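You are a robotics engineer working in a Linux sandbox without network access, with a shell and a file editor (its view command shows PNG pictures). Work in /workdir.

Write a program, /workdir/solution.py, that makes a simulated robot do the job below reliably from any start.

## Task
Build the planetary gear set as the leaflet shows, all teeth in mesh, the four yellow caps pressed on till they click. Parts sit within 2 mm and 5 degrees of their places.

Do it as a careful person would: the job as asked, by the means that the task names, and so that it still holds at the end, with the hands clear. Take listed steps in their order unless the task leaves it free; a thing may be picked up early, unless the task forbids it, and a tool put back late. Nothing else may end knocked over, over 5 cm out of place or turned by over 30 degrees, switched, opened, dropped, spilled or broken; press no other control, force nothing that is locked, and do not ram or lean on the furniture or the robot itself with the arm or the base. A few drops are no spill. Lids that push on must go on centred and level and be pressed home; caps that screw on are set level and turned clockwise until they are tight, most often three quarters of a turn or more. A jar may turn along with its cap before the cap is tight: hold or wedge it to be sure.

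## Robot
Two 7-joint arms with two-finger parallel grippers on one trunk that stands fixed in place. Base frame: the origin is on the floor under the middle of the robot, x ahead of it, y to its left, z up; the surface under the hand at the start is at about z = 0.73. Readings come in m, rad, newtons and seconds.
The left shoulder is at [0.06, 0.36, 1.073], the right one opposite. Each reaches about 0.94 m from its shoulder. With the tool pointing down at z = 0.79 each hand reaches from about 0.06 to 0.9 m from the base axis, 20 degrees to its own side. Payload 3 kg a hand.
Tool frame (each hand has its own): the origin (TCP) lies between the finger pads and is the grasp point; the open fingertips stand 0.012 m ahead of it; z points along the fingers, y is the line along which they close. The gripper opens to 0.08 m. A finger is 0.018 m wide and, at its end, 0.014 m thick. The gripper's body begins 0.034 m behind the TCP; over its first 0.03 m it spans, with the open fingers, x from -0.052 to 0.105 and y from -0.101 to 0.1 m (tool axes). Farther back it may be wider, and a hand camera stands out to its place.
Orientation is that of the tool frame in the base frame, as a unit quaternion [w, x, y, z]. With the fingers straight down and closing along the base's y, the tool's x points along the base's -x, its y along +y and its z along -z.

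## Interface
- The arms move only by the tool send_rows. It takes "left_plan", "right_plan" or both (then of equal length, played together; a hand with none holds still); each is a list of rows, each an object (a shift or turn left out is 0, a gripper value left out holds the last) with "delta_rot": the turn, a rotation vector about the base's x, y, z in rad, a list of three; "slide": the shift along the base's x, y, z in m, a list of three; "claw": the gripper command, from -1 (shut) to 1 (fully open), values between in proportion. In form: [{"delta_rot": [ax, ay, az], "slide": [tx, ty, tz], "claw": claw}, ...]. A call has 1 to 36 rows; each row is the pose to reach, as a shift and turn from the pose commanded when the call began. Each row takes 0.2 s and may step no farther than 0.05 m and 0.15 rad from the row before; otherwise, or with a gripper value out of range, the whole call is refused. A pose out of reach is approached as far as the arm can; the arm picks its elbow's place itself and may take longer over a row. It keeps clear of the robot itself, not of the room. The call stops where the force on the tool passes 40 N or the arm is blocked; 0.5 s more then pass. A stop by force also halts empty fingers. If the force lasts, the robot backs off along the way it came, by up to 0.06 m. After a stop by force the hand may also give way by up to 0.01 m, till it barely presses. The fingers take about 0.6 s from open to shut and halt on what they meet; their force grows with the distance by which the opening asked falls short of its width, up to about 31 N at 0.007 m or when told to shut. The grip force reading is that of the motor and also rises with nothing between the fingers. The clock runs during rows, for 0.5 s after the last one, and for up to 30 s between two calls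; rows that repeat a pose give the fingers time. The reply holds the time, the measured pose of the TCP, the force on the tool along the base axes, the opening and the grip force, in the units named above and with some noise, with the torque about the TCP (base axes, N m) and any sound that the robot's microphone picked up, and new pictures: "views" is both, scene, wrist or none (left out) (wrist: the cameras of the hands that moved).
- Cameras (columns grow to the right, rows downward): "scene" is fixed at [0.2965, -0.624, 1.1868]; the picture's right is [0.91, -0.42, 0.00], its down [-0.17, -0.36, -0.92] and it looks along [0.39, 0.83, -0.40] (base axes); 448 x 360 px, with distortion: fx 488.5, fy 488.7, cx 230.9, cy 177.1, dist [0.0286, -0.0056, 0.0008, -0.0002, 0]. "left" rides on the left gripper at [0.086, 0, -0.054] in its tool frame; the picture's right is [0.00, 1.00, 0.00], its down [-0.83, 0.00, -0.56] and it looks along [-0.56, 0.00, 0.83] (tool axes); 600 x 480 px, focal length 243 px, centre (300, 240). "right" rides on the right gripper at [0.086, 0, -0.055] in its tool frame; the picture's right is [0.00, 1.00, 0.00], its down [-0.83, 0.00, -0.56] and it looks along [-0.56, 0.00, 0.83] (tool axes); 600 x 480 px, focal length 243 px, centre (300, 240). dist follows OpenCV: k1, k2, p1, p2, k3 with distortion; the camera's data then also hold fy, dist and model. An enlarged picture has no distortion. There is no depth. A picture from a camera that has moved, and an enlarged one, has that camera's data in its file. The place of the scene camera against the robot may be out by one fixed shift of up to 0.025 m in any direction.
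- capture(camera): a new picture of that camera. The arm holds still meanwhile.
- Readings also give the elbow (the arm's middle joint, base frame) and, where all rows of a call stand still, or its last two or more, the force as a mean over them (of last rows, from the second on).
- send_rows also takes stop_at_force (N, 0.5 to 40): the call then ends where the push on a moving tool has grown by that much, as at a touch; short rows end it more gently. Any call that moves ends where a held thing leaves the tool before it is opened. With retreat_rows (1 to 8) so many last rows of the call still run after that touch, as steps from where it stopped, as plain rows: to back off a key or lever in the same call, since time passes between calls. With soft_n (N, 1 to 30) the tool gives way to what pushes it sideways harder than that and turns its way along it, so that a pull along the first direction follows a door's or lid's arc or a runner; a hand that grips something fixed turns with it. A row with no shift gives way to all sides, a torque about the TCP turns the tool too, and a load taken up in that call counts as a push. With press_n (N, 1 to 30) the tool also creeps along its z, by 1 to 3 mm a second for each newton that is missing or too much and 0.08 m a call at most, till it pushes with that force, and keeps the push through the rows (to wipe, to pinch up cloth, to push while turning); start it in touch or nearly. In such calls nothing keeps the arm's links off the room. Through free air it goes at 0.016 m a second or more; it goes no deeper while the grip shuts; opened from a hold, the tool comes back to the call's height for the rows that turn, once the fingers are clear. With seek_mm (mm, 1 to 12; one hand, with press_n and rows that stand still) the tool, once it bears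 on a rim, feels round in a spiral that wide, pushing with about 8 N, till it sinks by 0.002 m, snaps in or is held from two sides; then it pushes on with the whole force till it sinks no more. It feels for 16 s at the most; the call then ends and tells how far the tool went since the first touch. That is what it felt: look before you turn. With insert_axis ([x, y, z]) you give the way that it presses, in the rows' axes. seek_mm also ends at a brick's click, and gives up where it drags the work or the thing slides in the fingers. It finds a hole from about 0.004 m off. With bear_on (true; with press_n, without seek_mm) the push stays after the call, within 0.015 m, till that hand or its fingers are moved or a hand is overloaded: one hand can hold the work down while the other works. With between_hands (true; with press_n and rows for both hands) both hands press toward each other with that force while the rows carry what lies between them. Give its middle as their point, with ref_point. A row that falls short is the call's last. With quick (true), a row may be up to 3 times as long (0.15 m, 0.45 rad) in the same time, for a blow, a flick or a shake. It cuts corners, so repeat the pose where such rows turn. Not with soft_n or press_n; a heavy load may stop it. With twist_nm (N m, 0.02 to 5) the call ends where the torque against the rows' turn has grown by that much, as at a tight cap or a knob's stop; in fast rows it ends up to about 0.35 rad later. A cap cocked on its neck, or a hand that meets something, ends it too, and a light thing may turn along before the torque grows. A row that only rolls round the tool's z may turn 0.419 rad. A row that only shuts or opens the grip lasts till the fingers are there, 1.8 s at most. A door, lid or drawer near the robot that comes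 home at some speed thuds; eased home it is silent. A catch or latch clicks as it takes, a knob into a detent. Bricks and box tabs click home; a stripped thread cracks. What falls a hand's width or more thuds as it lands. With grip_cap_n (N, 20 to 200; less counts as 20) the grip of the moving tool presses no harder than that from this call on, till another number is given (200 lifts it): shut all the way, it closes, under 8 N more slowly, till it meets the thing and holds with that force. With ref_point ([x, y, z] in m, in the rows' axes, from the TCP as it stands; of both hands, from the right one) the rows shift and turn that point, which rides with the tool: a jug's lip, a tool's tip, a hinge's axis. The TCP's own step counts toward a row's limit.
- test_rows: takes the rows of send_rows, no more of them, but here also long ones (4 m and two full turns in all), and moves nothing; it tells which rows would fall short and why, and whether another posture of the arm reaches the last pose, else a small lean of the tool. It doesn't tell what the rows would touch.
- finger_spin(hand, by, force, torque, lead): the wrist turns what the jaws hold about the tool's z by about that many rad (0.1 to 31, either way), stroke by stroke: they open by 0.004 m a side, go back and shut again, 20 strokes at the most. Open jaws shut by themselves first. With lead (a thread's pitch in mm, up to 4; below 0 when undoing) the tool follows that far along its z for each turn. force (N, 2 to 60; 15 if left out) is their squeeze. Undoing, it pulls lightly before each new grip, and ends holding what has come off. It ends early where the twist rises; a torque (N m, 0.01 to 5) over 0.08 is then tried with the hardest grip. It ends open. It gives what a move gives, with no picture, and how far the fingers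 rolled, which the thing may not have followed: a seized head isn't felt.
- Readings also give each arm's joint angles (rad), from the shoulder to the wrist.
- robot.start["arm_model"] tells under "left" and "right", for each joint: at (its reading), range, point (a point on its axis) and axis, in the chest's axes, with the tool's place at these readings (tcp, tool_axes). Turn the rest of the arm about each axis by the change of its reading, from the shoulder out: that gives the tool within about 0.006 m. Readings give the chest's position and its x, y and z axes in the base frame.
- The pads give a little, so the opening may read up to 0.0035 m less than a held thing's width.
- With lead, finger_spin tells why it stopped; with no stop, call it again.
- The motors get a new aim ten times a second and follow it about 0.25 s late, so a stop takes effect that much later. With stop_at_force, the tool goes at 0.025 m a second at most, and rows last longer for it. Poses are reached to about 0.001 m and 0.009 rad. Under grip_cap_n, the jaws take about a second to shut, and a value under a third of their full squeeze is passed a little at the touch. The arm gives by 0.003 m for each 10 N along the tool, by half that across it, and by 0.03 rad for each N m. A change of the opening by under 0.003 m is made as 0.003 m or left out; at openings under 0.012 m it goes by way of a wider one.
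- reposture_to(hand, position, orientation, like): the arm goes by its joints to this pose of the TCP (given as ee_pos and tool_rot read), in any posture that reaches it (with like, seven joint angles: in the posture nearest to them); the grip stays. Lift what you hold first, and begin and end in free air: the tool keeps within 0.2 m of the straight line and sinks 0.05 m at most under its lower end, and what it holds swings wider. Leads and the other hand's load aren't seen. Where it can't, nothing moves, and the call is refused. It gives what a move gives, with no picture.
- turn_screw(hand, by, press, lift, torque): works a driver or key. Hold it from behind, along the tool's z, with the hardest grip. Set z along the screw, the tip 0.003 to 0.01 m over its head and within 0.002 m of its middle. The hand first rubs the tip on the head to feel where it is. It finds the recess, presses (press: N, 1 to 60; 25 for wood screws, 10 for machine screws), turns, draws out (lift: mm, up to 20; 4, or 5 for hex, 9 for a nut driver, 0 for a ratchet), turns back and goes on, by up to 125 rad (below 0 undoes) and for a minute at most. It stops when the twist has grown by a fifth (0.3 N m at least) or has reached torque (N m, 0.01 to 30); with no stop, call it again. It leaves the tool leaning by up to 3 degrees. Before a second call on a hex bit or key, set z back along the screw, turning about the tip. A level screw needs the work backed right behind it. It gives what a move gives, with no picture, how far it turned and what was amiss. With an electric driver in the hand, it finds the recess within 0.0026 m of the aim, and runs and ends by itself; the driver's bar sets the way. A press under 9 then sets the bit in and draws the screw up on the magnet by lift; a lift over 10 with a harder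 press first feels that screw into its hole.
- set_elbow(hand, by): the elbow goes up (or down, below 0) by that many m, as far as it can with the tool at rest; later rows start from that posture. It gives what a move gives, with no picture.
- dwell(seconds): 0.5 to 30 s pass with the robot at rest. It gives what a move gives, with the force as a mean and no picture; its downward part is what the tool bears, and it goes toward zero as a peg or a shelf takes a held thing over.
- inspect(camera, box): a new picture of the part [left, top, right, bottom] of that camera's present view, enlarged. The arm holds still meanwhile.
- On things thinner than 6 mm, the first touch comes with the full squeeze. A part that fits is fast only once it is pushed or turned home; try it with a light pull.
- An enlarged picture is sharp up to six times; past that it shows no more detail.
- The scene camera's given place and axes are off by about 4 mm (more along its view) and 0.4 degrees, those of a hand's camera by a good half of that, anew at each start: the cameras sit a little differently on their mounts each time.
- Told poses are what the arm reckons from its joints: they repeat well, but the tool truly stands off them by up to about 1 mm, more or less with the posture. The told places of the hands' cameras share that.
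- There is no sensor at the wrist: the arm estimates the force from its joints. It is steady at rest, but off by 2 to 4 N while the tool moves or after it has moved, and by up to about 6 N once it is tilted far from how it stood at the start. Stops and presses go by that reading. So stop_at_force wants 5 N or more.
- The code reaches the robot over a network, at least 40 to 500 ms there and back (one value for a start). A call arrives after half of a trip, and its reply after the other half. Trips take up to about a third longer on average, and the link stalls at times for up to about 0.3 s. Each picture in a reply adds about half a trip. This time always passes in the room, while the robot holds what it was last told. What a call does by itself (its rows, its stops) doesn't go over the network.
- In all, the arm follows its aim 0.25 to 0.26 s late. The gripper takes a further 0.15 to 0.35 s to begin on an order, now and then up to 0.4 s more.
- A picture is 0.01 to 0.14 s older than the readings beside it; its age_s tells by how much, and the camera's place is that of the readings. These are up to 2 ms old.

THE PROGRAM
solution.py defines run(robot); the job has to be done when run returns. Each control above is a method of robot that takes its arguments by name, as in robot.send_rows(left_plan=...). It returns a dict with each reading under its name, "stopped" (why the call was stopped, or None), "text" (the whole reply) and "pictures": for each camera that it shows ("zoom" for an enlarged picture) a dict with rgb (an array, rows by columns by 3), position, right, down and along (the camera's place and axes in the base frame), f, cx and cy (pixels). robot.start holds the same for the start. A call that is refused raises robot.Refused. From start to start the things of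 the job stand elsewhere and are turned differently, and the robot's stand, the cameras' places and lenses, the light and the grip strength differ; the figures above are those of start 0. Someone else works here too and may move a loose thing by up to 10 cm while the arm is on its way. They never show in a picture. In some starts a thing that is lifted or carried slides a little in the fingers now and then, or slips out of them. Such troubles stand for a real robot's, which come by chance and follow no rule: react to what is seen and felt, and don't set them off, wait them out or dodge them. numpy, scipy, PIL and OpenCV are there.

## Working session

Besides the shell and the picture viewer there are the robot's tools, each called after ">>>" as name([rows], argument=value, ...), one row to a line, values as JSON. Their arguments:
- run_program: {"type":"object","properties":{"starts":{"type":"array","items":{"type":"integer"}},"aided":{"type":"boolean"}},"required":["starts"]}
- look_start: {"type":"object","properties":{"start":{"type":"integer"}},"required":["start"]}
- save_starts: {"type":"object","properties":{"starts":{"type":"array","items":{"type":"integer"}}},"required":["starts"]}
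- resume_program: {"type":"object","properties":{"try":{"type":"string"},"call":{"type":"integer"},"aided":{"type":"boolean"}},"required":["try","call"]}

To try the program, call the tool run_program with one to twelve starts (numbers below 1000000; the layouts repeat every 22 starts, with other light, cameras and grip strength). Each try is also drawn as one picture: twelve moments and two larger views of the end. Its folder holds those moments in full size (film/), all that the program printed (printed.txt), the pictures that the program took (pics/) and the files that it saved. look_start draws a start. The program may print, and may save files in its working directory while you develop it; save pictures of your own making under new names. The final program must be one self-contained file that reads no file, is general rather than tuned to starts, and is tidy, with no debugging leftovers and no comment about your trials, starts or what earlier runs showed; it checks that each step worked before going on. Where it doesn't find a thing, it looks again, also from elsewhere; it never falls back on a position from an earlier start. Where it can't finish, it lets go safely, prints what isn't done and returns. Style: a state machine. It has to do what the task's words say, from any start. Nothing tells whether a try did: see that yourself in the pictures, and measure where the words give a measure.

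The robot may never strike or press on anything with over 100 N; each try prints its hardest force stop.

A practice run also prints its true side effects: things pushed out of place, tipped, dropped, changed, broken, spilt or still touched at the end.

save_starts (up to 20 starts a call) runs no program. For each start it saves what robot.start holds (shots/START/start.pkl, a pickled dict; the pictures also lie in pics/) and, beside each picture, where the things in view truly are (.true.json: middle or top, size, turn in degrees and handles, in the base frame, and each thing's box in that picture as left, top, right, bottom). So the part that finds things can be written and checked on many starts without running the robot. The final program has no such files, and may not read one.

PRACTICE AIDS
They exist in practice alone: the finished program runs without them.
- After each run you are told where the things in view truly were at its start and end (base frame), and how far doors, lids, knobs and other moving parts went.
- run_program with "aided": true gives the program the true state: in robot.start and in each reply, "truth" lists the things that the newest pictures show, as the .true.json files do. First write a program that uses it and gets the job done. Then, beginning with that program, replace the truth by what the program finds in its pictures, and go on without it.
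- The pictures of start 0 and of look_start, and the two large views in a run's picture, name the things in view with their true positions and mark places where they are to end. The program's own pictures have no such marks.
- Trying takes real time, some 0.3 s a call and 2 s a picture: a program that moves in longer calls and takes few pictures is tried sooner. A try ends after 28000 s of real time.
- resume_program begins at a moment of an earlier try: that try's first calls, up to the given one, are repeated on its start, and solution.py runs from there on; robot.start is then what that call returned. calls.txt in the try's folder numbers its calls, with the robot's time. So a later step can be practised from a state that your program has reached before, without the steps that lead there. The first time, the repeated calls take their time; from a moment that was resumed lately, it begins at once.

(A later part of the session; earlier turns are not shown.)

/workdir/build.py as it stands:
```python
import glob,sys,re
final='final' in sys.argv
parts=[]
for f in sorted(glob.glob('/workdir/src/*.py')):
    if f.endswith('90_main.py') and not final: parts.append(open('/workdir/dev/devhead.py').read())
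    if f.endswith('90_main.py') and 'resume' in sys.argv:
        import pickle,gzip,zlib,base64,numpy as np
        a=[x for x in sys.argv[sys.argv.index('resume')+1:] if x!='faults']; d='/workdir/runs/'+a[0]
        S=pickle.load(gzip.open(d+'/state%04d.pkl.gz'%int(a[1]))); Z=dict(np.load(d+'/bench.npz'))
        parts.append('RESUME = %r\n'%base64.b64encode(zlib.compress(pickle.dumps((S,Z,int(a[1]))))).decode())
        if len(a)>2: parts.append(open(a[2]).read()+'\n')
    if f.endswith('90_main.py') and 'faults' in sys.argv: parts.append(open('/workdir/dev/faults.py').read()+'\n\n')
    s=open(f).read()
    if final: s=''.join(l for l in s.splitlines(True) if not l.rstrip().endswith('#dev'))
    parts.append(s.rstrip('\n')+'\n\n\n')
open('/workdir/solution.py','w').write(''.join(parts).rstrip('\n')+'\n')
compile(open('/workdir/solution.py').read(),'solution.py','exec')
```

```bash
cd /workdir; cat src/10_core.py src/27_kinds.py src/50_hand.py src/60_arm.py
```

```text
import contextlib
import copy
import dataclasses
import functools

import cv2
import numpy as np
from scipy.spatial import ConvexHull
from scipy.spatial.transform import Rotation

MM = 1e-3
UP = np.array([0.0, 0.0, 1.0])
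DOWN = np.diag([-1.0, 1.0, -1.0])   # the tool with its fingers straight down
TABLE = 0.73
BOARD = TABLE + 9 * MM
rad, deg = np.radians, np.degrees


# ---------------------------------------------------------------- frames

def unit(v):
    v = np.asarray(v, float)
    return v / np.maximum(np.linalg.norm(v, axis=-1, keepdims=True), 1e-12)


def turn(rotvec):
    return Rotation.from_rotvec(np.asarray(rotvec, float)).as_matrix()


def rotvec(matrix):
    return Rotation.from_matrix(matrix).as_rotvec()


def turn_between(a, b):
    """The shortest turn, as a rotation vector, that takes direction a to b."""
    axis = np.cross(a, b)
    if np.linalg.norm(axis) < 1e-9:
        return np.zeros(3) if np.dot(a, b) > 0 else np.pi * unit(np.cross(a, [0.6, 0.8, 0.1]))
    return unit(axis) * np.arctan2(np.linalg.norm(axis), np.dot(a, b))


def heading(angle):
    return np.array([np.cos(angle), np.sin(angle), 0.0])


def span(a, b, step):
    """Values from a to b, both included, at most a step apart."""
    return np.linspace(a, b, 1 + int(np.ceil(abs(b - a) / step - 1e-9)))


def lattice(*axes):
    """Every combination of the values on the axes, one to a row."""
    return np.stack(np.meshgrid(*axes, indexing='ij'), axis=-1).reshape(-1, len(axes)).astype(float)


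def wrap(angle, period=2 * np.pi):
    return (angle + period / 2) % period - period / 2


class Pose:
    """A rigid placement: p is the origin, the columns of R are the axes."""

    def __init__(self, p=(0, 0, 0), R=None):
        self.p = np.array(p, float)
        self.R = np.eye(3) if R is None else np.array(R, float)

    def __matmul__(self, other):
        return Pose(self.p + self.R @ other.p, self.R @ other.R)

    def __call__(self, points):
        return np.asarray(points, float) @ self.R.T + self.p

    def inv(self):
        return Pose(-self.R.T @ self.p, self.R.T)

    def local(self, points):
        return (np.asarray(points, float) - self.p) @ self.R

    def shifted(self, by):
        return Pose(self.p + by, self.R)

    def turned(self, by, about):
        R = turn(by)
        return Pose(about + R @ (self.p - about), R @ self.R)

    @property
    def axis(self):
        return self.R[:, 2]

    @property
    def tilt(self):
        return float(np.arccos(np.clip(self.R[2, 2], -1, 1)))

    @property
    def yaw(self):
        return float(np.arctan2(self.R[1, 0], self.R[0, 0]))


class Band:
    """A stretch of a part's wall that the pads can hold: its radius and its ends, given in mm."""

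    def __init__(self, radius, low, high, cost=0.0):
        self.radius, self.low, self.high, self.cost = radius * MM, low * MM, high * MM, cost


class Kind:
    """What is known of one sort of part. Lengths are given in mm and kept in m."""

    def __init__(self, name, shape, colour, radius, height, seat=0, entry=0, bands=(), count=1, period=0.0, phases=1,
                 two_sided=False, max_tilt=180, clarity=0.6):
        self.name, self.shape, self.colour, self.bands, self.count = name, shape, colour, bands, count
        self.radius, self.height = radius * MM, height * MM
        self.seat = seat * MM             # height of its foot over the table when it is in place
        self.entry = entry * MM           # height of the top of what it is threaded on
        self.period = period              # turn about the axis after which it looks the same; 0: any
        self.phases = phases              # how many turns within a period a search tries
        self.two_sided = two_sided        # either end may be up
        self.max_tilt = rad(90 if two_sided else max_tilt)
        self.clarity = clarity            # the support that its edges get in a plain picture
        self.size = np.hypot(self.radius, self.height / 2)
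        self.surface = shape.surface()
        self.outline = self.surface[ConvexHull(self.surface).vertices]

    def middle(self, pose):
        return pose.p + pose.axis * self.height / 2

    def with_middle(self, point, R):
        return Pose(point - R[:, 2] * self.height / 2, R)

    def end_for_end(self, pose):
        return self.with_middle(self.middle(pose), pose.R * [1, -1, -1])

    def righted(self, pose):
        """The same placement, described with the axis upward where either end will do."""
        return self.end_for_end(pose) if self.two_sided and pose.axis[2] < 0 else pose


CARRIER = Kind('carrier', carrier_shape(), 'blue', 55, 80, period=np.pi)
THRUST = Kind('thrust ring', thrust_shape(), 'brass', 13, 4, 32, 80, [Band(13, 0, 4)], two_sided=True,
              clarity=0.72)
SUN = Kind('sun gear', sun_shape(), 'grey', 17.6, 31, 36, 80, [Band(11, 14, 30.5), Band(17.6, 0, 14, cost=1)],
           period=np.pi / 8)
BUSH = Kind('bush', bush_shape(), 'copper', 9.52, 18.55, 32, 63, [Band(6.22, 4.1, 18.1), Band(9.52, 0, 4.1, cost=2)],
            count=4)
PLANET = Kind('planet gear', planet_shape(), 'grey', 15.6, 14, 36, 63, [Band(15.6, 1.5, 12.5)], count=4,
              period=np.pi / 7, phases=4, two_sided=True)
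RING = Kind('ring gear', ring_shape(), 'grey', 52, 29.75, 32, 63, period=np.pi / 22, max_tilt=30, clarity=0.56)
PLATE = Kind('carrier plate', plate_shape(), 'red', 38.5, 15, 50, 67, [Band(16.5, 4.8, 15)],
             period=np.pi / 2, phases=12, max_tilt=35)
CAP = Kind('cap', cap_shape(), 'yellow', 7.5, 13, 55.5, 63, [Band(7.5, 0.4, 11)], count=4, clarity=0.72)
BEARING = Kind('pilot bearing', bearing_shape(), 'grey', 16, 10, 67, 80, [Band(15.95, 0.4, 9.6)], two_sided=True,
               clarity=0.68)
THRUST_STAND = 8 * MM   # height of the stand on which the thrust ring may wait
LEAFLET_ORDER = (THRUST, SUN, BUSH, PLANET, RING, PLATE, CAP, BEARING)


def seat_place(kind, pin):
    """Where a part's foot belongs in the carrier's frame: on one of the four pins, or in the middle for None."""
    return UP * kind.seat + (0 if pin is None else 30 * MM * heading(pin * np.pi / 2))


def assembly(seats):
    """The carrier and its seated parts as one thing. The ring gear has play, so it only counts as a solid."""
    whole = copy.copy(CARRIER)
    whole.shape = copy.copy(CARRIER.shape)
    for kind, pin in seats:
        shape = kind.shape
        if kind is RING:
            shape = Shape()
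            shape.tube(0, 17, 43, 53, wall=False)
            shape.tube(16, 30.5, 47, 53, wall=False)
        whole.shape.join(shape, seat_place(kind, pin), fine=kind is PLATE)
    return whole


class Part:
    def __init__(self, kind, pose):
        self.kind, self.pose = kind, kind.righted(pose)

    @property
    def middle(self):
        return self.kind.middle(self.pose)

    @property
    def outline(self):
        return self.pose(self.kind.outline)

    def agrees_with(self, other, within):
        return (self.kind is other.kind and np.linalg.norm(self.middle - other.middle) < within
                and abs(self.pose.axis @ other.pose.axis) > np.cos(rad(10)))

    def hides(self, points, view):
        return self.kind.shape.hides(self.pose.local(points), self.pose.local(view.camera.p))


# ---------------------------------------------------------------- the hand, and where it can be

def block_points(x, y, z, step):
    """Points on the faces of a block that is given by its extents in mm."""
    points = lattice(span(*x, step), span(*y, step), span(*z, step))
    return points[((points == points.min(axis=0)) | (points == points.max(axis=0))).any(axis=1)] * MM


FINGER = np.vstack([block_points((-9, 9), (0, 14), (0, 12), 6), block_points((-9, 9), (2, 20), (-14, -7), 7),
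                    block_points((-10, 10), (10, 26), (-28, -21), 8)])
BODY = np.vstack([block_points((-18, 18), (-101, 101), (-34, -34), 9),
                  block_points((-23, 23), (-101, 101), (-100, -60), 25),
                  block_points((-52, -29), (-27, 27), (-81, -45), 12),
                  lattice([74, 93], [-14, 0, 14], [-62]) * MM, lattice([88, 93], [-14, 0, 14], [-49]) * MM,
                  lattice([105], [-14, 0, 14], [-67]) * MM, lattice([40, 55], [0], [-78]) * MM,
                  block_points((-45, 45), (-88, 45), (-150, -108), 45),
                  block_points((-60, 60), (-60, 60), (-260, -190), 70)])
WIDE_OPEN = 0.08
UPPER_ARM, FOREARM = 0.3265, 0.3925
WRIST, WRIST_OFFSET = 0.207, 0.088   # how far the wrist is behind the TCP, and off the tool's axis
SHOULDERS = {'left': np.array([0.06, 0.36, 1.073]), 'right': np.array([0.06, -0.36, 1.073])}
YAW_MIDDLE = {'left': rad(-45), 'right': rad(45)}   # the middle of the wrist's range, from the arm's direction


def finger_points(gap):
    finger = FINGER + [0, gap / 2, 0]
    return np.vstack([finger, finger * [1, -1, 1]])


def tool_axes(yaw, pitch=0.0):
    """The tool turned about the vertical and leaning so that, for a pitch over 0, its camera comes down."""
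    return turn(np.multiply.outer(yaw, UP)) @ turn(np.multiply.outer(pitch, [0, -1, 0])) @ DOWN


def lean_and_yaw(R):
    """Splits tool axes into a lean from the vertical (a rotation vector) and a turn about it."""
    z = R[..., 2]
    lean = unit(np.cross(-UP, z)) * np.arccos(np.clip(-z[..., 2:], -1, 1))
    x = np.einsum('...ji,...j->...i', turn(lean), R[..., 0])
    return lean, np.arctan2(-x[..., 1], -x[..., 0])


def bearing_of(side, p):
    return np.arctan2(p[..., 1] - SHOULDERS[side][1], p[..., 0] - SHOULDERS[side][0])


def wrist_turn(side, p, R):
    """How far the tool is turned from the arm's direction, counted the way that the wrist can go."""
    return wrap(lean_and_yaw(R)[1] - bearing_of(side, p) - YAW_MIDDLE[side]) + YAW_MIDDLE[side]


def posture_cost(side, p, R):
    """How awkward tool poses are for the arm: infinite where they are out of reach."""
    z = R[..., 2]
    arm = p - WRIST * z - SHOULDERS[side]
    arm -= WRIST_OFFSET * unit(arm - z * np.sum(arm * z, axis=-1, keepdims=True))
    length, outward = np.linalg.norm(arm, axis=-1), np.sum(z[..., :2] * unit(arm[..., :2]), axis=-1)
    slack = UPPER_ARM + FOREARM - length
    at_wrist = np.arccos(np.clip((length ** 2 + FOREARM ** 2 - UPPER_ARM ** 2) / (2 * length * FOREARM), -1, 1))
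    bent_back = at_wrist + rad(12) - np.arcsin(arm[..., 2] / length) - np.arctan2(-z[..., 2], outward)
    twist = wrist_turn(side, p, R)
    across = np.maximum(-p[..., 1] * np.sign(SHOULDERS[side][1]) - 0.05, 0)
    cost = (0.6 * np.clip(1 - slack / 0.03, 0, 2) ** 2 + 0.4 * (twist / rad(120)) ** 2 + 0.5 * outward.clip(max=0) ** 2
            + np.minimum((across / 0.12) ** 2, 1.5) + (bent_back.clip(0) / rad(25)) ** 2)
    reached = (slack > 3 * MM) & (bent_back < rad(27)) & (np.abs(twist - YAW_MIDDLE[side]) < rad(150))
    return np.where(reached, cost, np.inf)


def fingers_hide(points, view):
    """Which of the points lie behind the fingers or the hand's body."""
    points, eye, gap = view.tool.local(points), view.tool.local(view.camera.p), view.gap
    x, y, z = np.moveaxis(points + (eye - points) * span(0.01, 0.9, 0.015)[:, None, None], -1, 0)
    flare = np.clip(-z - 5 * MM, 0, 12 * MM)
    finger = (np.abs(y) > gap / 2 + 0.8 * flare + 0.3 * MM) & (np.abs(y) < gap / 2 + 16 * MM + flare)
    return (finger & (np.abs(x) < 10 * MM) & (z < 12.5 * MM) | (np.abs(x) < 20 * MM) & (z < -33 * MM)).any(axis=0)


def hidden_by(*things):
    """A test for the points that the hand, or any of these reliefs and parts, hides in a view."""
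    return lambda points, view: np.any([fingers_hide(points, view)] + [thing.hides(points, view) for thing in things], 0)
# ---------------------------------------------------------------- one arm with its camera

class Trouble(Exception):
    """A move did not go as planned."""


def camera_pose(picture):
    u, _, vt = np.linalg.svd(np.array([picture['right'], picture['down'], picture['along']]).T)
    return Pose(picture['position'], u @ vt)


class Arm:
    FREE_ROWS = 300   # rows of the picture that the fingers never reach
    CLIMB = 0.02      # how far the hand rises or sinks in a row while it travels
    CEILING = 1.1     # and the highest that it goes

    def __init__(self, robot, side):
        self.robot, self.side = robot, side
        self.read(robot.start)
        picture = robot.start['pictures'][side]
        self.f, self.size = picture['f'], np.array(picture['rgb'].shape[1::-1])
        self.mount = self.pose.inv() @ camera_pose(picture)
        self.correction = Pose()      # the camera's true place in its told frame
        self.table_chroma = None
        self.load = None              # points of a held part, in the tool's frame
        self.clicked = False          # set when a move is heard to snap something home
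        self.rest = Pose([0.38, SHOULDERS[side][1], 1.03], DOWN)

    def read(self, reply):
        w, x, y, z = reply[self.side + '_tool_rot']
        self.pose = Pose(reply[self.side + '_ee_pos'], Rotation.from_quat([x, y, z, w]).as_matrix())
        self.gap = reply[self.side + '_finger_gap']
        self.elbow = np.array(reply[self.side + '_elbow'])

    def elbow_swing(self):
        """How far the elbow stands outward of the upright plane through shoulder and wrist."""
        shoulder = SHOULDERS[self.side]
        outward = unit(np.cross(UP, self.pose.p - WRIST * self.pose.axis - shoulder)) * np.sign(shoulder[1])
        return (self.elbow - shoulder) @ outward

    def mind_elbow(self):
        """Raises an elbow that has drifted sideways, where it could meet a wall or a shelf."""
        if abs(self.elbow_swing()) > 0.07:
            self.read(self.robot.set_elbow(hand=self.side, by=0.1))
            log('   elbow raised, now %.0f' % (self.elbow_swing() * 1e3))  #dev

    def hand_points(self, gap):
        return np.vstack([finger_points(gap), BODY] + ([] if self.load is None else [self.load]))

    def rows(self, poses, gap=None):
        rows = [{'slide': (pose.p - self.pose.p).tolist(), 'delta_rot': rotvec(pose.R @ self.pose.R.T).tolist()}
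                for pose in poses]
        claw = {} if gap is None else {'claw': float(np.clip(2 * gap / WIDE_OPEN - 1, -1, 1))}
        return {self.side + '_plan': [{**row, **claw} for row in rows]}

    def move(self, *poses, pace=0.03, gap=None, **options):
        """Goes straight from pose to pose, `pace` metres to a row. Returns the last reply."""
        poses = list(poses)
        while poses:
            steps, last = [], self.pose
            while poses and len(steps) < 36 and np.linalg.norm(rotvec(last.R @ self.pose.R.T)) < 2.5:
                shift, spin = poses[0].p - last.p, rotvec(poses[0].R @ last.R.T)
                count = np.ceil(max(np.linalg.norm(shift) / pace, np.linalg.norm(spin) / min(0.14, 12 * pace)))
                last = poses.pop(0) if count <= 1 else Pose(last.p + shift / count, turn(spin / count) @ last.R)
                steps.append(last)
            reply = self.robot.send_rows(**self.rows(steps, gap), **options)
            self.read(reply)
            self.clicked |= 'snap' in reply['text']
            log_move(self, steps[-1], reply, options)  #dev
            if reply['stopped'] or np.linalg.norm(self.pose.p - steps[-1].p) > 0.03:
                break
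        return reply

    def set_gap(self, gap):
        self.move(self.pose, gap=gap)

    def rise(self, by, direction=UP):
        self.move(self.pose.shifted(by * direction), pace=0.01)

    def route(self, goal, relief):
        """Poses that lead to the goal, climbing where the relief asks for it; None if there is no way."""
        ends = (self.pose, goal)
        leans = np.array([lean_and_yaw(end.R)[0] for end in ends])
        yaws = [wrist_turn(self.side, end.p, end.R) + bearing_of(self.side, end.p) for end in ends]
        turning = abs(yaws[1] - yaws[0]) + np.linalg.norm(leans[1] - leans[0])
        count = 1 + int(max(np.linalg.norm(goal.p - self.pose.p) / 0.03, turning / 0.12))
        share = np.linspace(0, 1, 4 * count + 1)
        p = self.pose.p + np.outer(share, goal.p - self.pose.p)
        R = turn(leans[0] + np.outer(share, leans[1] - leans[0])) @ tool_axes(yaws[0] + share * (yaws[1] - yaws[0]))
        needed = p[:, 2] + 12 * MM - relief.clearance(p, R, self.hand_points(self.gap), 8 * MM)
        needed[np.logical_and.accumulate(needed > self.CEILING)] = self.pose.p[2]   # no wall is where the hand is
        rows_apart = count * np.abs(share[:, None] - share)
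        level = np.max(needed - self.CLIMB * np.maximum(rows_apart - 1.5, 0), axis=1)
        if level.max() > self.CEILING:
            return None
        p[:, 2] = np.maximum(p[:, 2], level)
        poses = [Pose(*place) for place in zip(p[::4], R[::4])]
        up = poses[:1] * 2 if level[0] > self.pose.p[2] else []
        down = poses[-1:] + [goal] if level[-1] > goal.p[2] else []
        return up + poses[1:] + down

    def can_follow(self, poses):
        poses = poses[::-(1 + len(poses) // 36)][::-1]
        text = self.robot.test_rows(**self.rows(poses))['text']
        if 'short' in text: log('   test', text[:200])  #dev
        return 'short' not in text

    def follow(self, poses, gap=None):
        """Travels through free air, and raises Trouble if something is in the way."""
        self.mind_elbow()
        reply = self.move(*poses, pace=0.04, gap=gap)
        if not reply['stopped'] and np.linalg.norm(self.pose.p - poses[-1].p) > 3 * MM:
            reply = self.move(poses[-1])
        if reply['stopped']:
            raise Trouble(reply['stopped'])

    def picture(self, left, top, height):
        box = [int(left), int(top), int(left + height * 5 // 4), int(top + height)]
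        picture = self.robot.inspect(camera=self.side, box=box)['pictures']['zoom']
        view = View(picture['rgb'], picture['f'], (picture['cx'] - 0.5, picture['cy'] - 0.5), camera_pose(picture),
                    self.correction, self.table_chroma)
        self.pose = view.told @ self.mount.inv()
        view.tool, view.gap = self.pose, self.gap
        log_view(self, view)  #dev
        return view

    def look(self, point, radius):
        """An enlarged picture of all within the radius of the point."""
        seen = (self.pose @ self.mount @ self.correction).local(point)
        half = np.clip(self.f * radius * np.linalg.norm(seen) / seen[2] ** 2, 40, self.size[1] / 2) // 4 * 4
        corner = self.size / 2 + self.f * seen[:2] / seen[2] - [1.25 * half, half]
        return self.picture(*np.clip(corner, 0, self.size - [2.5 * half, 2 * half]), 2 * half)

    def look_wide(self, full=False):
        """A picture of what lies in front of the fingers: enlarged, or at the camera's full width."""
        if not full:
            return self.picture((self.size[0] - 1.25 * self.FREE_ROWS) / 2, 0, self.FREE_ROWS)
        view = self.picture(0, 0, self.size[1])
        view.rgb = view.rgb[:self.FREE_ROWS]
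        return view
```

```bash
cd /workdir; python3 build.py; ls runs | tail -15; cat dev/faults.py; grep -n "press\|snap\|FAULT\|height" runs/016_*5*/log.txt | head -5; sed -n 262,300p src/70_job.py
```

```text
015_start41
015_start42
015_start43
016_start0
016_start1
016_start12
016_start14
016_start16
016_start2
016_start3
016_start4
016_start5
016_start6
016_start8
016_start9
# fault injection for practice runs only
FAULT = {}
def faults_init(job):
    if FAULT: return
    import zlib
    rng = FAULT['rng'] = np.random.default_rng(zlib.crc32(DEV['robot'].start['pictures']['left']['rgb'].tobytes()) + int(job.arms['left'].pose.p[1] * 1e4) % 1000)
    names = FAULT_NAMES
    FAULT['todo'] = [str(n) for n in rng.choice(names, FAULT_COUNT, replace=False)]
    FAULT['nth'] = int(rng.integers(4))
    print('FAULTS', ' '.join(FAULT['todo']), FAULT['nth'])
def due(job, name):
    if name in FAULT['todo'] and (job.kind.count == 1 or [k for k, _ in job.bench.seats].count(job.kind) >= FAULT['nth']):
        FAULT['todo'].remove(name); return True
_carry, _insert, _choose, _look_around = Job.carry, Job.insert, Job.choose, Job.look_around
def look_around(self):
    faults_init(self); return _look_around(self)
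def carry(self):
    faults_init(self)
    arm, kind, rng = self.arm, self.kind, FAULT['rng']; short = kind.name.replace('carrier ', '').replace('pilot ', '').split()[0]
    near = due(self, short + '@carrier'); far = not near and due(self, short + '@way')
    if near or far:
        relief = self.bench.relief(); gap = self.grasp.hold.opening(SEATING_PLAY, passing=False)
        o = seating_options(arm.side, kind, self.held, gap, self.bench.seat(kind, self.pin), relief)[0]
        route = arm.route(o.tool.shifted(UP * (CARRIER.height + 5 * MM - kind.seat)), relief)
        fine = [Pose(a.p + s * (b.p - a.p), a.R) for a, b in zip(route[:-1], route[1:]) for s in (0, .2, .4, .6, .8)] + route[-1:]
        D = np.array([np.linalg.norm((p.p - o.tool.p)[:2]) for p in fine])
        d = rng.uniform(8, 70) * MM if near else rng.uniform(0.1, max(D[0], 0.11))
        k = int(np.argmax(D < d)); arm.follow(route[:k // 5 + 1] + [fine[k]])
        print('DROP', short, 'at %.0f mm' % (D[k] * 1e3))
        arm.set_gap(self.grasp.hold.loosened(arm.gap, self.grasp.hold.opening(3.5 * MM))); arm.set_gap(self.grasp.hold.GRIP)
        raise Trouble('forced drop')
    return _carry(self)
def insert(self):
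    arm, kind = self.arm, self.kind
    if kind is CAP and due(self, 'nopress'):
        print('NOPRESS'); arm.move(self.seated_tool().shifted(UP * 2.5 * MM), pace=2.5 * MM, stop_at_force=6)
        self.let_go(self.seating.gap); arm.move(arm.pose.shifted(UP * 8 * MM), arm.pose.shifted(UP * (CARRIER.height + 25 * MM - kind.seat)), pace=8 * MM)
        return self.check
    return _insert(self)
def choose(self):
    faults_init(self)
    b = self.bench
    if 'push' in FAULT['todo'] and len(b.seats) >= 2 + 4 * FAULT['nth'] and self.held is None:
        FAULT['todo'].remove('push'); arm = self.arm; c = b.carrier.pose
        d = max([c.R[:, 0], -c.R[:, 0], c.R[:, 1], -c.R[:, 1]], key=lambda d: -d[0]); half = 0.075 if abs(d @ c.R[:, 0]) > .5 else 0.065
        p = c.p - d * (half + 0.018) + UP * 0.016 + np.cross(UP, d) * 0.015; yaw = wrap(np.arctan2(d[1], d[0]), np.pi)
        arm.set_gap(0); R = tool_axes(yaw, rad(-20))
        route = arm.route(Pose(p + UP * 0.1, R), b.relief())
        if route and arm.can_follow(route + [Pose(p, R)]):
            arm.follow(route); arm.move(Pose(p, R), pace=5 * MM, stop_at_force=10); arm.move(Pose(p + d * 0.05, R), pace=4 * MM); arm.move(Pose(p + d * 0.04, R), Pose(p + d * 0.04 + UP * .12, R)); print('PUSHED')
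    return _choose(self)
Job.carry, Job.insert, Job.choose, Job.look_around = carry, insert, choose, look_around
FAULT_NAMES = ['thrust@way', 'thrust@carrier', 'sun@carrier', 'bush@carrier', 'planet@carrier', 'ring@way', 'ring@carrier', 'plate@carrier', 'cap@carrier', 'cap@way', 'bearing@carrier', 'nopress', 'push']
FAULT_COUNT = 3
2:PRINT FAULTS thrust@way bearing@carrier nopress 3
188:   v53 thrust ring q 0.81 n 71 at [617.9 -14.5 764.3] tilt 0.2 seat off [0.02 0.1  0.09] height 0.20
219:   v58 sun gear q 0.63 n 149 at [620.5 -14.2 782.5] tilt 0.4 seat off [0.06 0.3  0.65] height 0.47
250:   v63 bush q 0.68 n 77 at [648.1 -14.4 771.3] tilt 0.3 seat off [-0.07 -0.2  -0.13] height -0.32
284:   v69 bush q 0.70 n 100 at [617.3 -45.4 771.4] tilt 0.2 seat off [-0.08 -0.27  0.21] height -0.22
    def let_go(self, gap):
        self.last_seen = self.kind.middle(self.arm.pose @ self.held)
        self.arm.set_gap(self.grasp.hold.loosened(self.arm.gap, gap))
        self.hold_at(None)

    def height_over_seat(self, view, kind, pin):
        """How far above its seat the picture shows the part; None if it is not on its pin."""
        seat = self.bench.seat(kind, pin)
        hidden = hidden_by(self.bench.relief(self.bench.carrier, clutter=False), self.bench.carrier)
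        fits = []
        for height in span(0, kind.entry - kind.seat, 2.5 * MM):
            pose = seat.shifted(UP * height)
            if kind.period and kind is not PLATE:
                pose = best_phase([view], kind, pose, hidden)
            fits.append(refine([view], kind, pose, 1.2 * MM, hidden, every=2))
        pose, matches = max(fits, key=lambda fit: evidence(fit[1]))
        ray = unit(kind.middle(pose) - view.camera.p)
        on_axis = pose.shifted(ray * ((seat.p - pose.p)[:2] @ ray[:2]) / (ray[:2] @ ray[:2]))
        log_fit(view, kind, pose, matches, 'seat off %s height %.2f' % ((pose.p - seat.p) * 1e3, (on_axis.p[2] - seat.p[2]) * 1e3))  #dev
        if quality(matches) < 0.3 or np.linalg.norm((pose.p - seat.p)[:2]) > 3 * MM:
            return None
        return max(on_axis.p[2] - seat.p[2], np.sin(pose.tilt) * kind.radius - MM)

    def fit_carrier(self, view, *parts):
        """Updates the carrier's pose and its gears' phase. Tells whether it was seen about where it should be."""
        carrier = self.bench.carrier
        start = Pose([*carrier.pose.p[:2], TABLE], carrier.pose.R)
        pose, matches = refine_around(view, assembly(self.bench.seats), start, hidden_by(*parts), level=True)
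        log_fit(view, CARRIER, pose, matches, 'carrier moved %s %.2f' % ((pose.p - carrier.pose.p) * 1e3, deg(pose.yaw - carrier.pose.yaw)))  #dev
        if quality(matches) < 0.35 or abs(pose.p[2] - TABLE) > 2.5 * MM:
            return False
        carrier.pose = pose
        if self.kind in (PLANET, RING):
            self.bench.note_teeth(view, hidden_by(self.bench.relief(carrier, clutter=False), *parts))
            log('   mesh %.0f (%.0f)' % (deg(np.angle(self.bench.mesh)), abs(self.bench.mesh)))  #dev
        return True

    def overview(self):
        """Wide views of the table from high up, from more places if the carrier is not in the first ones."""
```

```bash
cd /workdir; n=$(grep -n "NOPRESS" runs/016_start5/log.txt | cut -d: -f1); sed -n "$((n-30)),$((n+75))p" runs/016_start5/log.txt | cut -c1-230; grep -n "FAULTS" runs/016_*/printed.txt
```

```text
 #545 r t716 p [451.4 -12.5 745.6] e [ 1.3 -0.8  0.3] 0.1 F [0.1, -0.5, -0.4] gap 13.9/37N el 80/-285 j 0.1,0.7,0.5 stop_at_force  
 #546 r t717 p [451.3 -12.6 745.6] e [-0.1 -0.1  0. ] 0.4 F [0.9, -0.5, -1.0] gap 24.2/0N el 81/-286 j 0.1,0.7,0.5   
 #547 r t718 p [451.4 -12.7 785.6] e [ 0.1 -0.1 -0. ] 0.2 F [2.0, 0.5, -3.9] gap 24.2/0N el 77/-298 j 0.1,0.6,0.6   
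== locate cap 3 call 547 t 718.4 rt 1113
   elbow raised, now 54
 #550 r t722 p [467.9  42.5 832.9] e [ 1.  -0.6  0.6] 0.3 F [2.5, -0.3, -2.6] gap 24.2/0N el -12/-203 j 0.9,0.5,-0.1   
   examine [450.47  -8.56 741.14] cap [(0.84, 0, np.float64(0.2))]
   v151 cap q 0.84 n 78 at [448.1 -16.  736.8] tilt 0.2 examine hover 0.2 support 1.17
== choose cap 3 call 551 t 721.5 rt 1118
 #553 r t726 p [448.3 -16.4 774.9] e [ 0.1 -0.3 -0.6] 0.3 F [2.6, -0.2, 0.2] gap 24.2/0N el -32/-191 j 0.9,0.5,-0.2   
   plan right cost 1.0 direct True tilt 0 pitch 0 held [ 0.   0.  15.2] lean -0 roll 0 twist 0 gap 22.0
== take cap 3 call 553 t 725.8 rt 1122
 #554 r t727 p [448.4 -16.3 775. ] e [0.1 0.1 0.1] 0.2 F [2.8, 0.0, 0.2] gap 21.1/0N el -32/-191 j 0.9,0.5,-0.2   
   v152 cap q 0.81 n 97 at [447.4 -15.5 737. ] tilt 0.5 pregrasp shift [-0.67  0.53  0.27]
 #556 r t728 p [447.6 -15.4 765.6] e [ 0.1  0.1 -0.1] 0.1 F [2.0, 0.0, 0.0] gap 21.1/0N el -32/-186 j 0.9,0.5,-0.2   
 #557 r t730 p [447.7 -15.6 745.7] e [ 0.3 -0.1 -0. ] 0.3 F [1.1, 0.2, -2.2] gap 21.1/0N el -31/-179 j 0.9,0.6,-0.1 stop_at_force  
 #558 r t731 p [447.7 -15.6 745.7] e [0. 0. 0.] 0.6 F [0.4, -0.4, -2.7] gap 13.9/37N el -32/-178 j 0.9,0.6,-0.1   
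 #559 r t732 p [447.3 -15.4 765.3] e [-0.4  0.2 -0.4] 0.0 F [1.2, -1.6, -3.6] gap 13.9/37N el -31/-187 j 0.9,0.5,-0.2   
   v153 cap q 0.61 n 79 at [446.3 -14.9 756.7] tilt 0.8 held moved [-0.6   0.48 -0.13] 0.7
== carry cap 3 call 560 t 732.2 rt 1130
 #562 r t734 p [589.2 -17.6 831.1] e [ 1.  -0.2  0.4] 0.6 F [1.4, -2.0, -2.6] gap 13.9/37N el -57/-180 j 0.9,0.6,-0.4   
== line_up cap 3 call 562 t 734.3 rt 1133
   v154 cap q 0.63 n 79 at [589.1 -16.8 822.4] tilt 0.8 held moved [-0.27  0.03  0.04] 0.8
   v154 carrier q 0.55 n 614 at [618.2 -13.8 770.7] tilt 0.0 carrier moved [0.21 2.16 0.27] 0.09
   off [ 0.93 -2.23 18.19] askew 0.8 phase -51
 #564 r t736 p [587.4 -15.2 812.2] e [-1.1  0.1 -0.8] 0.1 F [1.8, 0.2, -1.4] gap 13.9/37N el -59/-173 j 0.9,0.7,-0.4   
   v155 cap q 0.69 n 80 at [588.  -14.8 802.9] tilt 0.3 held moved [ 0.57  0.46 -0.47] 0.4
   v155 carrier q 0.54 n 519 at [617.9 -13.8 770.4] tilt 0.0 carrier moved [-0.3  -0.   -0.33] 0.01
   off [ 0.07 -0.36 -0.99] askew 0.3 phase -51
== insert cap 3 call 565 t 736.0 rt 1138
PRINT NOPRESS
 #566 r t738 p [588.  -14.6 804.6] e [0.4 0.8 0.5] 0.2 F [2.2, 0.1, -2.0] gap 13.9/37N el -58/-172 j 0.9,0.7,-0.3 stop_at_force  
 #567 r t739 p [588.  -14.6 804.5] e [ 0.   0.  -0.1] 0.0 F [2.0, -0.1, -1.9] gap 20.1/0N el -58/-172 j 0.9,0.7,-0.3   
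 #568 r t741 p [587.9 -14.6 853.5] e [-0.1  0.  -0.5] 0.0 F [3.0, -1.7, -2.6] gap 20.1/0N el -54/-187 j 0.9,0.6,-0.4   
== check cap 3 call 568 t 741.3 rt 1146
   v156 carrier q 0.55 n 952 at [618.  -13.7 770.9] tilt 0.0 carrier moved [0.13 0.14 0.49] -0.03
   v156 cap q 0.77 n 52 at [587.3 -14.2 795.3] tilt 0.3 seat off [-0.82  0.17  2.47] height 1.40
 #571 r t745 p [587.9 -14.  847.7] e [0.2 0.1 0.2] 0.4 F [1.4, -1.2, -2.4] gap 20.1/0N el -11/-222 j 0.7,0.6,-0.1   
   v157 carrier q 0.58 n 786 at [617.6 -15.6 770.6] tilt 0.0 carrier moved [-0.48 -1.98 -0.3 ] -0.18
   v157 cap q 0.78 n 52 at [587.7 -17.  795.1] tilt 0.1 seat off [ 0.17 -0.77  2.52] height 1.53
== press cap 3 call 572 t 745.4 rt 1152
 #573 r t747 p [587.8 -14.  847.6] e [ 0.6  0.  -0.4] 0.1 F [1.3, -1.3, -2.4] gap 0.0/28N el -11/-222 j 0.7,0.6,-0.1   
 #575 r t750 p [588.1 -16.4 823.1] e [ 0.5 -0.2  0. ] 0.6 F [0.7, -3.1, -1.0] gap 0.0/28N el -43/-190 j 0.8,0.6,-0.3   
 #576 r t755 p [587.7 -15.7 811.2] e [ 0.1  0.5 12.1] 0.5 F [-6.3, -4.8, 22.3] gap 0.0/29N el -43/-187 j 0.8,0.6,-0.3 stop_at_force  ['heard: snap']
 #577 r t757 p [586.6 -15.9 838.9] e [ -1.1  -0.2 -12.3] 0.4 F [2.1, -1.0, -2.5] gap 0.0/28N el -40/-196 j 0.8,0.6,-0.3   
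== check cap 3 call 577 t 756.6 rt 1169
   v158 carrier q 0.54 n 700 at [617.7 -14.3 770.8] tilt 0.0 carrier moved [0.15 1.37 0.26] 0.21
   v158 cap q 0.75 n 51 at [587.  -15.2 795.4] tilt 0.2 seat off [-0.77 -0.24  2.53] height 1.67
 #580 r t760 p [588.5 -14.6 847. ] e [ 1.1  0.1 -0.4] 0.4 F [2.5, 0.0, -2.4] gap 0.0/28N el -12/-221 j 0.7,0.6,-0.1   
   v159 carrier q 0.59 n 780 at [617.7 -15.5 770.5] tilt 0.0 carrier moved [ 0.03 -1.24 -0.32] -0.20
   v159 cap q 0.78 n 51 at [588.  -16.8 795.1] tilt 0.1 seat off [ 0.26 -0.74  2.63] height 1.68
== press cap 3 call 581 t 759.7 rt 1173
 #582 r t761 p [588.3 -14.6 847.3] e [ 0.6 -0.   0.5] 0.2 F [0.7, -0.2, -2.4] gap 0.0/29N el -12/-221 j 0.7,0.6,-0.1   
 #584 r t764 p [587.  -15.8 822.7] e [-0.8  0.3 -0.3] 0.2 F [2.2, 0.1, -2.2] gap 0.0/28N el -44/-189 j 0.9,0.6,-0.3   
 #585 r t769 p [588.3 -16.1 811.2] e [ 0.5 -0.  12.2] 0.3 F [-8.6, -7.9, 23.0] gap 0.0/28N el -45/-185 j 0.8,0.6,-0.3 stop_at_force  
 #586 r t770 p [588.1 -16.7 838.7] e [ -0.2  -0.6 -12.5] 0.3 F [1.7, -1.1, -4.4] gap 0.0/29N el -43/-194 j 0.9,0.6,-0.3   
== check cap 3 call 586 t 770.5 rt 1190
   v160 carrier q 0.53 n 709 at [617.8 -14.3 770.7] tilt 0.0 carrier moved [0.04 1.21 0.15] 0.19
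   v160 cap q 0.75 n 51 at [587.2 -15.1 795.1] tilt 0.2 seat off [-0.62 -0.18  2.4 ] height 1.70
 #589 r t774 p [589.  -14.8 847.5] e [0.8 0.2 0.2] 0.1 F [2.2, -0.9, -1.2] gap 0.0/29N el -86/-160 j 1.1,0.6,-0.6   
   v161 carrier q 0.54 n 880 at [619.5 -13.6 770.7] tilt 0.0 carrier moved [ 1.73  0.66 -0.01] -0.18
   v161 cap q 0.74 n 51 at [589.1 -13.2 795.2] tilt 0.4 seat off [-0.36  0.93  2.55] height 1.34
== press cap 3 call 590 t 774.2 rt 1196
 #591 r t776 p [589.1 -14.9 847.4] e [ 0.1  0.8 -0.1] 0.2 F [2.1, -0.8, -1.0] gap 0.0/28N el -86/-160 j 1.1,0.6,-0.6   
   elbow raised, now -19
 #594 r t780 p [588.7 -14.2 823.2] e [-0.8  0.   0. ] 0.3 F [3.4, -0.4, -2.9] gap 0.0/29N el 23/-245 j 0.4,0.6,0.2   
 #595 r t786 p [589.5 -13.7 811. ] e [-0.   0.5 11.8] 0.4 F [-7.2, -7.9, 23.6] gap 0.0/29N el 24/-242 j 0.4,0.6,0.1 stop_at_force  
 #596 r t787 p [589.4 -13.8 838.8] e [ -0.1  -0.1 -12.2] 0.0 F [2.1, -0.8, -3.0] gap 0.0/29N el 23/-248 j 0.4,0.6,0.2   
== check cap 3 call 596 t 787.4 rt 1213
   v162 carrier q 0.53 n 746 at [617.6 -14.2 770.6] tilt 0.0 carrier moved [-1.94 -0.55 -0.08] 0.17
   v162 cap q 0.75 n 51 at [587. -15. 795.] tilt 0.2 seat off [-0.63 -0.17  2.44] height 1.71
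 #599 r t791 p [588.7 -14.7 846.8] e [ 0.7  0.2 -0.4] 0.3 F [1.7, -1.4, -2.4] gap 0.0/28N el -18/-216 j 0.7,0.6,-0.1   
   v163 carrier q 0.53 n 876 at [619.6 -13.9 770.8] tilt 0.0 carrier moved [2.01 0.33 0.19] -0.18
   v163 cap q 0.72 n 51 at [589.3 -13.5 795.2] tilt 0.4 seat off [-0.34  0.86  2.46] height 1.34
== press cap 3 call 600 t 791.0 rt 1218
 #601 r t792 p [588.9 -14.8 847. ] e [-0.3  1.1 -0.4] 0.1 F [1.7, -1.3, -2.4] gap 0.0/29N el -18/-216 j 0.7,0.6,-0.1   
 #603 r t796 p [589.5 -14.  823.5] e [-0.1  0.4  0.2] 0.5 F [1.9, -2.2, -1.6] gap 0.0/29N el 25/-246 j 0.4,0.6,0.2   
 #604 r t801 p [589.8 -14.  811. ] e [ 0.2  0.4 11.7] 0.4 F [-6.0, -6.2, 22.1] gap 0.0/29N el 26/-244 j 0.4,0.6,0.2 stop_at_force  
 #605 r t803 p [589.1 -14.6 839. ] e [ -0.7  -0.6 -12. ] 0.2 F [4.9, -0.4, -1.7] gap 0.0/29N el 25/-250 j 0.4,0.6,0.2   
== check cap 3 call 605 t 802.6 rt 1234
   v164 carrier q 0.53 n 744 at [617.9 -14.  770.7] tilt 0.0 carrier moved [-1.73 -0.15 -0.1 ] 0.15
   v164 cap q 0.76 n 51 at [587.2 -14.8 795.1] tilt 0.2 seat off [-0.66 -0.18  2.44] height 1.69
 #608 r t806 p [588.4 -14.5 846.8] e [ 0.2  0.2 -0.5] 0.3 F [2.1, -0.7, -1.6] gap 0.0/29N el -17/-217 j 0.7,0.6,-0.1   
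   v165 carrier q 0.53 n 874 at [619.2 -13.6 770.5] tilt 0.0 carrier moved [ 1.32  0.39 -0.14] -0.16
   v165 cap q 0.74 n 51 at [588.8 -13.2 795. ] tilt 0.3 seat off [-0.35  0.91  2.49] height 1.32
== press cap 3 call 609 t 806.3 rt 1240
 #610 r t808 p [588.5 -14.6 846.9] e [ 0.4  0.8 -0. ] 0.2 F [2.1, -0.6, -1.6] gap 0.0/29N el -17/-217 j 0.7,0.6,-0.1   
 #612 r t811 p [589.  -14.6 823.5] e [-0.2 -0.4  0.5] 0.2 F [1.8, -1.2, -1.2] gap 0.0/28N el 26/-247 j 0.4,0.6,0.2   
 #613 r t816 p [589.8 -14.  811.1] e [ 0.6  0.2 12.1] 0.3 F [-5.8, -6.3, 21.1] gap 0.0/28N el 26/-244 j 0.4,0.6,0.2 stop_at_force  
 #614 r t818 p [589.2 -14.1 838.5] e [ -0.6  -0.1 -12.6] 0.3 F [2.0, -0.1, -2.4] gap 0.0/28N el 26/-250 j 0.4,0.6,0.2   
== check cap 3 call 614 t 817.9 rt 1256
   v166 carrier q 0.54 n 740 at [617.8 -14.1 770.4] tilt 0.0 carrier moved [-1.36 -0.5  -0.09] 0.22
   v166 cap q 0.76 n 51 at [587.2 -14.9 794.8] tilt 0.2 seat off [-0.64 -0.14  2.4 ] height 1.69
 #617 r t822 p [588.3 -15.3 847.5] e [ 0.1 -0.5  0.5] 0.4 F [0.9, -0.2, -2.7] gap 0.0/29N el -15/-218 j 0.7,0.6,-0.1   
   v167 carrier q 0.54 n 879 at [619.6 -13.6 770.9] tilt 0.0 carrier moved [1.77 0.54 0.45] -0.20
   v167 cap q 0.73 n 51 at [589.2 -13.2 795.4] tilt 0.4 seat off [-0.36  0.92  2.53] height 1.33
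== press cap 3 call 618 t 821.7 rt 1262
 #619 r t823 p [588.3 -15.2 847.1] e [-0.3  0.9 -0.8] 0.2 F [1.8, -1.5, -2.6] gap 0.0/29N el -16/-218 j 0.7,0.6,-0.1   
 #621 r t826 p [589.5 -13.2 823.7] e [-0.1  1.   0.3] 0.0 F [2.4, 0.5, -1.6] gap 0.0/28N el 28/-248 j 0.4,0.6,0.2   
 #622 r t832 p [589.9 -13.8 811.2] e [ 0.3  0.4 11.8] 0.4 F [-5.5, -2.2, 23.0] gap 0.0/28N el 28/-245 j 0.4,0.6,0.2 stop_at_force  
 #623 r t833 p [589.4 -15.1 838.9] e [ -0.5  -1.3 -12.3] 0.3 F [2.0, 0.6, -2.7] gap 0.0/28N el 27/-252 j 0.4,0.6,0.2   
== check cap 3 call 623 t 833.3 rt 1279
   v168 carrier q 0.53 n 735 at [617.8 -14.1 770.6] tilt 0.0 carrier moved [-1.75 -0.52 -0.31] 0.17
   v168 cap q 0.75 n 51 at [587.1 -15.  795.1] tilt 0.2 seat off [-0.73 -0.23  2.53] height 1.67
 #626 r t837 p [588.8 -14.7 847. ] e [ 0.6  0.1 -0.2] 0.3 F [2.2, 2.3, -2.9] gap 0.0/28N el -15/-218 j 0.7,0.6,-0.1   
   v169 carrier q 0.53 n 884 at [619.4 -13.6 770.7] tilt 0.0 carrier moved [1.61 0.49 0.18] -0.19
runs/016_start0/printed.txt:1:FAULTS plate@carrier thrust@way cap@carrier 1
runs/016_start1/printed.txt:1:FAULTS cap@carrier planet@carrier thrust@carrier 3
runs/016_start12/printed.txt:1:FAULTS sun@carrier planet@carrier bearing@carrier 0
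runs/016_start14/printed.txt:1:FAULTS bush@carrier ring@carrier plate@carrier 2
runs/016_start16/printed.txt:1:FAULTS nopress cap@way sun@carrier 3
runs/016_start2/printed.txt:1:FAULTS bearing@carrier plate@carrier sun@carrier 2
runs/016_start3/printed.txt:1:FAULTS sun@carrier plate@carrier bearing@carrier 3
runs/016_start4/printed.txt:1:FAULTS bearing@carrier push ring@carrier 3
runs/016_start5/printed.txt:1:FAULTS thrust@way bearing@carrier nopress 3
runs/016_start6/printed.txt:1:FAULTS cap@way planet@carrier ring@carrier 3
runs/016_start8/printed.txt:1:FAULTS ring@way cap@carrier cap@way 1
runs/016_start9/printed.txt:1:FAULTS ring@way thrust@carrier bush@carrier 1
```

```bash
cd /workdir; grep -h "cap q.*seat off" runs/015_*/log.txt | awk '{print $NF}' | sort -n | tr '\n' ' '; echo; grep -h -B3 -A4 "heard: snap" runs/015_start20/log.txt | cut -c1-200; grep -n -A22 "NOPRESS" runs/016_start16/log.txt | cut -c1-200; ls runs/016_start5; grep -il "nopress\|== press" runs/*/log.txt
```

```text
-0.12 -0.11 -0.09 -0.07 -0.06 -0.06 -0.04 -0.03 -0.02 -0.01 -0.01 0.00 0.00 0.00 0.02 0.03 0.04 0.05 0.05 0.06 0.07 0.07 0.08 0.09 0.10 0.11 0.11 0.13 0.13 0.13 0.13 0.15 0.15 0.16 0.17 0.17 0.18 0.18 0.19 0.19 0.22 0.27 0.27 0.28 0.30 0.40 0.41 0.54 
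== insert cap 2 call 399 t 617.7 rt 942
 #400 r t620 p [630.7 141.3 804.7] e [ 1.8 -1.2  0. ] 0.3 F [0.0, -0.2, 1.0] gap 14.0/28N el 48/-192 j 0.5,1.1,0.4 stop_at_force  
   above seat 2.1 [ 1.74 -1.15  2.02]
 #401 r t623 p [630.6 141.6 802.5] e [ 1.7 -0.9  8.8] 0.2 F [-3.5, -7.9, 16.1] gap 14.0/28N el 48/-191 j 0.5,1.1,0.4 stop_at_force  ['heard: snap']
 #402 r t625 p [630.5 141.4 802.4] e [-0.1 -0.2 -0.1] 0.1 F [0.8, 0.9, -0.2] gap 20.0/0N el 48/-191 j 0.5,1.1,0.4   
 #403 r t628 p [628.7 142.9 843.4] e [-1.8  1.5 -8.5] 0.0 F [0.6, 1.1, -1.2] gap 20.0/0N el 48/-196 j 0.5,1.0,0.4   
== check cap 2 call 403 t 627.6 rt 967
   v114 carrier q 0.63 n 822 at [599.5 138.  770.3] tilt 0.0 carrier moved [0.08 0.13 0.09] 0.04
--
== insert cap 1 call 419 t 650.0 rt 1001
 #420 r t652 p [604.2 109.6 803.7] e [ 0.5 -1.3  0.5] 0.2 F [-0.3, -0.2, 0.1] gap 14.0/28N el 22/-185 j 0.6,0.9,0.1 stop_at_force  
   above seat 2.5 [ 0.41 -1.4   2.51]
 #421 r t655 p [604.  109.8 801.4] e [ 0.3 -1.1  9.2] 0.4 F [-6.4, -8.2, 18.6] gap 14.0/28N el 23/-184 j 0.6,0.9,0.1 stop_at_force  ['heard: snap']
 #422 r t658 p [603.9 109.8 801.4] e [-0.1  0.   0. ] 0.2 F [0.3, 0.7, 0.9] gap 20.0/0N el 23/-185 j 0.6,0.9,0.1   
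 #423 r t660 p [604.1 110.2 841.8] e [ 0.2  0.4 -9.1] 0.1 F [0.0, 0.5, -1.5] gap 20.0/0N el 23/-192 j 0.6,0.8,0.2   
== check cap 1 call 423 t 660.0 rt 1022
   v119 carrier q 0.52 n 850 at [599.5 138.  770.5] tilt 0.0 carrier moved [0.12 0.19 0.29] 0.14
--
== insert cap 3 call 438 t 679.8 rt 1051
 #439 r t682 p [596.6 162.9 802. ] e [ 0.3 -1.5  0.1] 0.3 F [0.3, -0.6, 0.3] gap 14.0/27N el 24/-164 j 0.6,1.0,0.2 stop_at_force  
   above seat 2.1 [ 0.24 -1.47  2.07]
 #440 r t685 p [596.7 163.1 800.3] e [ 0.4 -1.3  9.4] 0.3 F [-6.3, -9.7, 16.5] gap 14.0/28N el 24/-163 j 0.6,1.0,0.2 stop_at_force  ['heard: snap']
 #441 r t688 p [596.6 163.  800.3] e [-0.1 -0.1  0. ] 0.2 F [0.4, -0.2, 0.0] gap 20.0/0N el 24/-164 j 0.6,1.0,0.2   
 #442 r t690 p [595.7 164.5 840.4] e [-0.9  1.5 -9.4] 0.5 F [-1.0, 0.4, -2.3] gap 20.0/0N el 24/-168 j 0.6,0.9,0.2   
== check cap 3 call 442 t 690.0 rt 1073
   v124 carrier q 0.55 n 699 at [599.4 137.8 770.2] tilt 0.0 carrier moved [-0.32 -0.04  0.36] -0.09
--
== insert cap 0 call 459 t 710.0 rt 1103
 #460 r t712 p [574.1 133.8 802.4] e [-0.3  0.2  0.1] 0.2 F [0.2, 0.6, 0.3] gap 14.0/28N el -11/-150 j 0.8,0.9,-0.1 stop_at_force  
   above seat 2.1 [-0.3   0.15  2.09]
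 #461 r t715 p [574.4 133.9 800.3] e [-0.   0.3  9. ] 0.2 F [-6.4, -6.1, 16.9] gap 14.0/28N el -10/-150 j 0.8,0.9,-0.1 stop_at_force  ['heard: snap']
 #462 r t718 p [574.3 134.  800.3] e [-0.1  0.1  0. ] 0.2 F [0.0, 0.3, 0.3] gap 20.0/0N el -11/-150 j 0.8,0.9,-0.1   
 #463 r t720 p [574.2 133.6 840.8] e [-0.1 -0.4 -9. ] 0.1 F [0.3, 0.6, -2.7] gap 20.0/0N el -9/-159 j 0.8,0.8,-0.1   
== check cap 0 call 463 t 720.0 rt 1126
   v130 carrier q 0.59 n 887 at [599.2 137.7 770.7] tilt 0.0 carrier moved [-0.19  0.27  0.54] -0.01
bench.npz
calls.txt
film
film.png
log.txt
pics
printed.txt
solution.py
state0129.pkl.gz
state0144.pkl.gz
state0147.pkl.gz
state0164.pkl.gz
state0167.pkl.gz
state0188.pkl.gz
state0207.pkl.gz
state0226.pkl.gz
state0246.pkl.gz
state0261.pkl.gz
state0265.pkl.gz
state0285.pkl.gz
state0301.pkl.gz
state0304.pkl.gz
state0321.pkl.gz
state0325.pkl.gz
state0345.pkl.gz
state0363.pkl.gz
state0383.pkl.gz
state0401.pkl.gz
state0424.pkl.gz
state0449.pkl.gz
state0468.pkl.gz
state0488.pkl.gz
state0509.pkl.gz
state0532.pkl.gz
state0547.pkl.gz
state0551.pkl.gz
views.pkl
runs/016_start16/log.txt
runs/016_start5/log.txt
```

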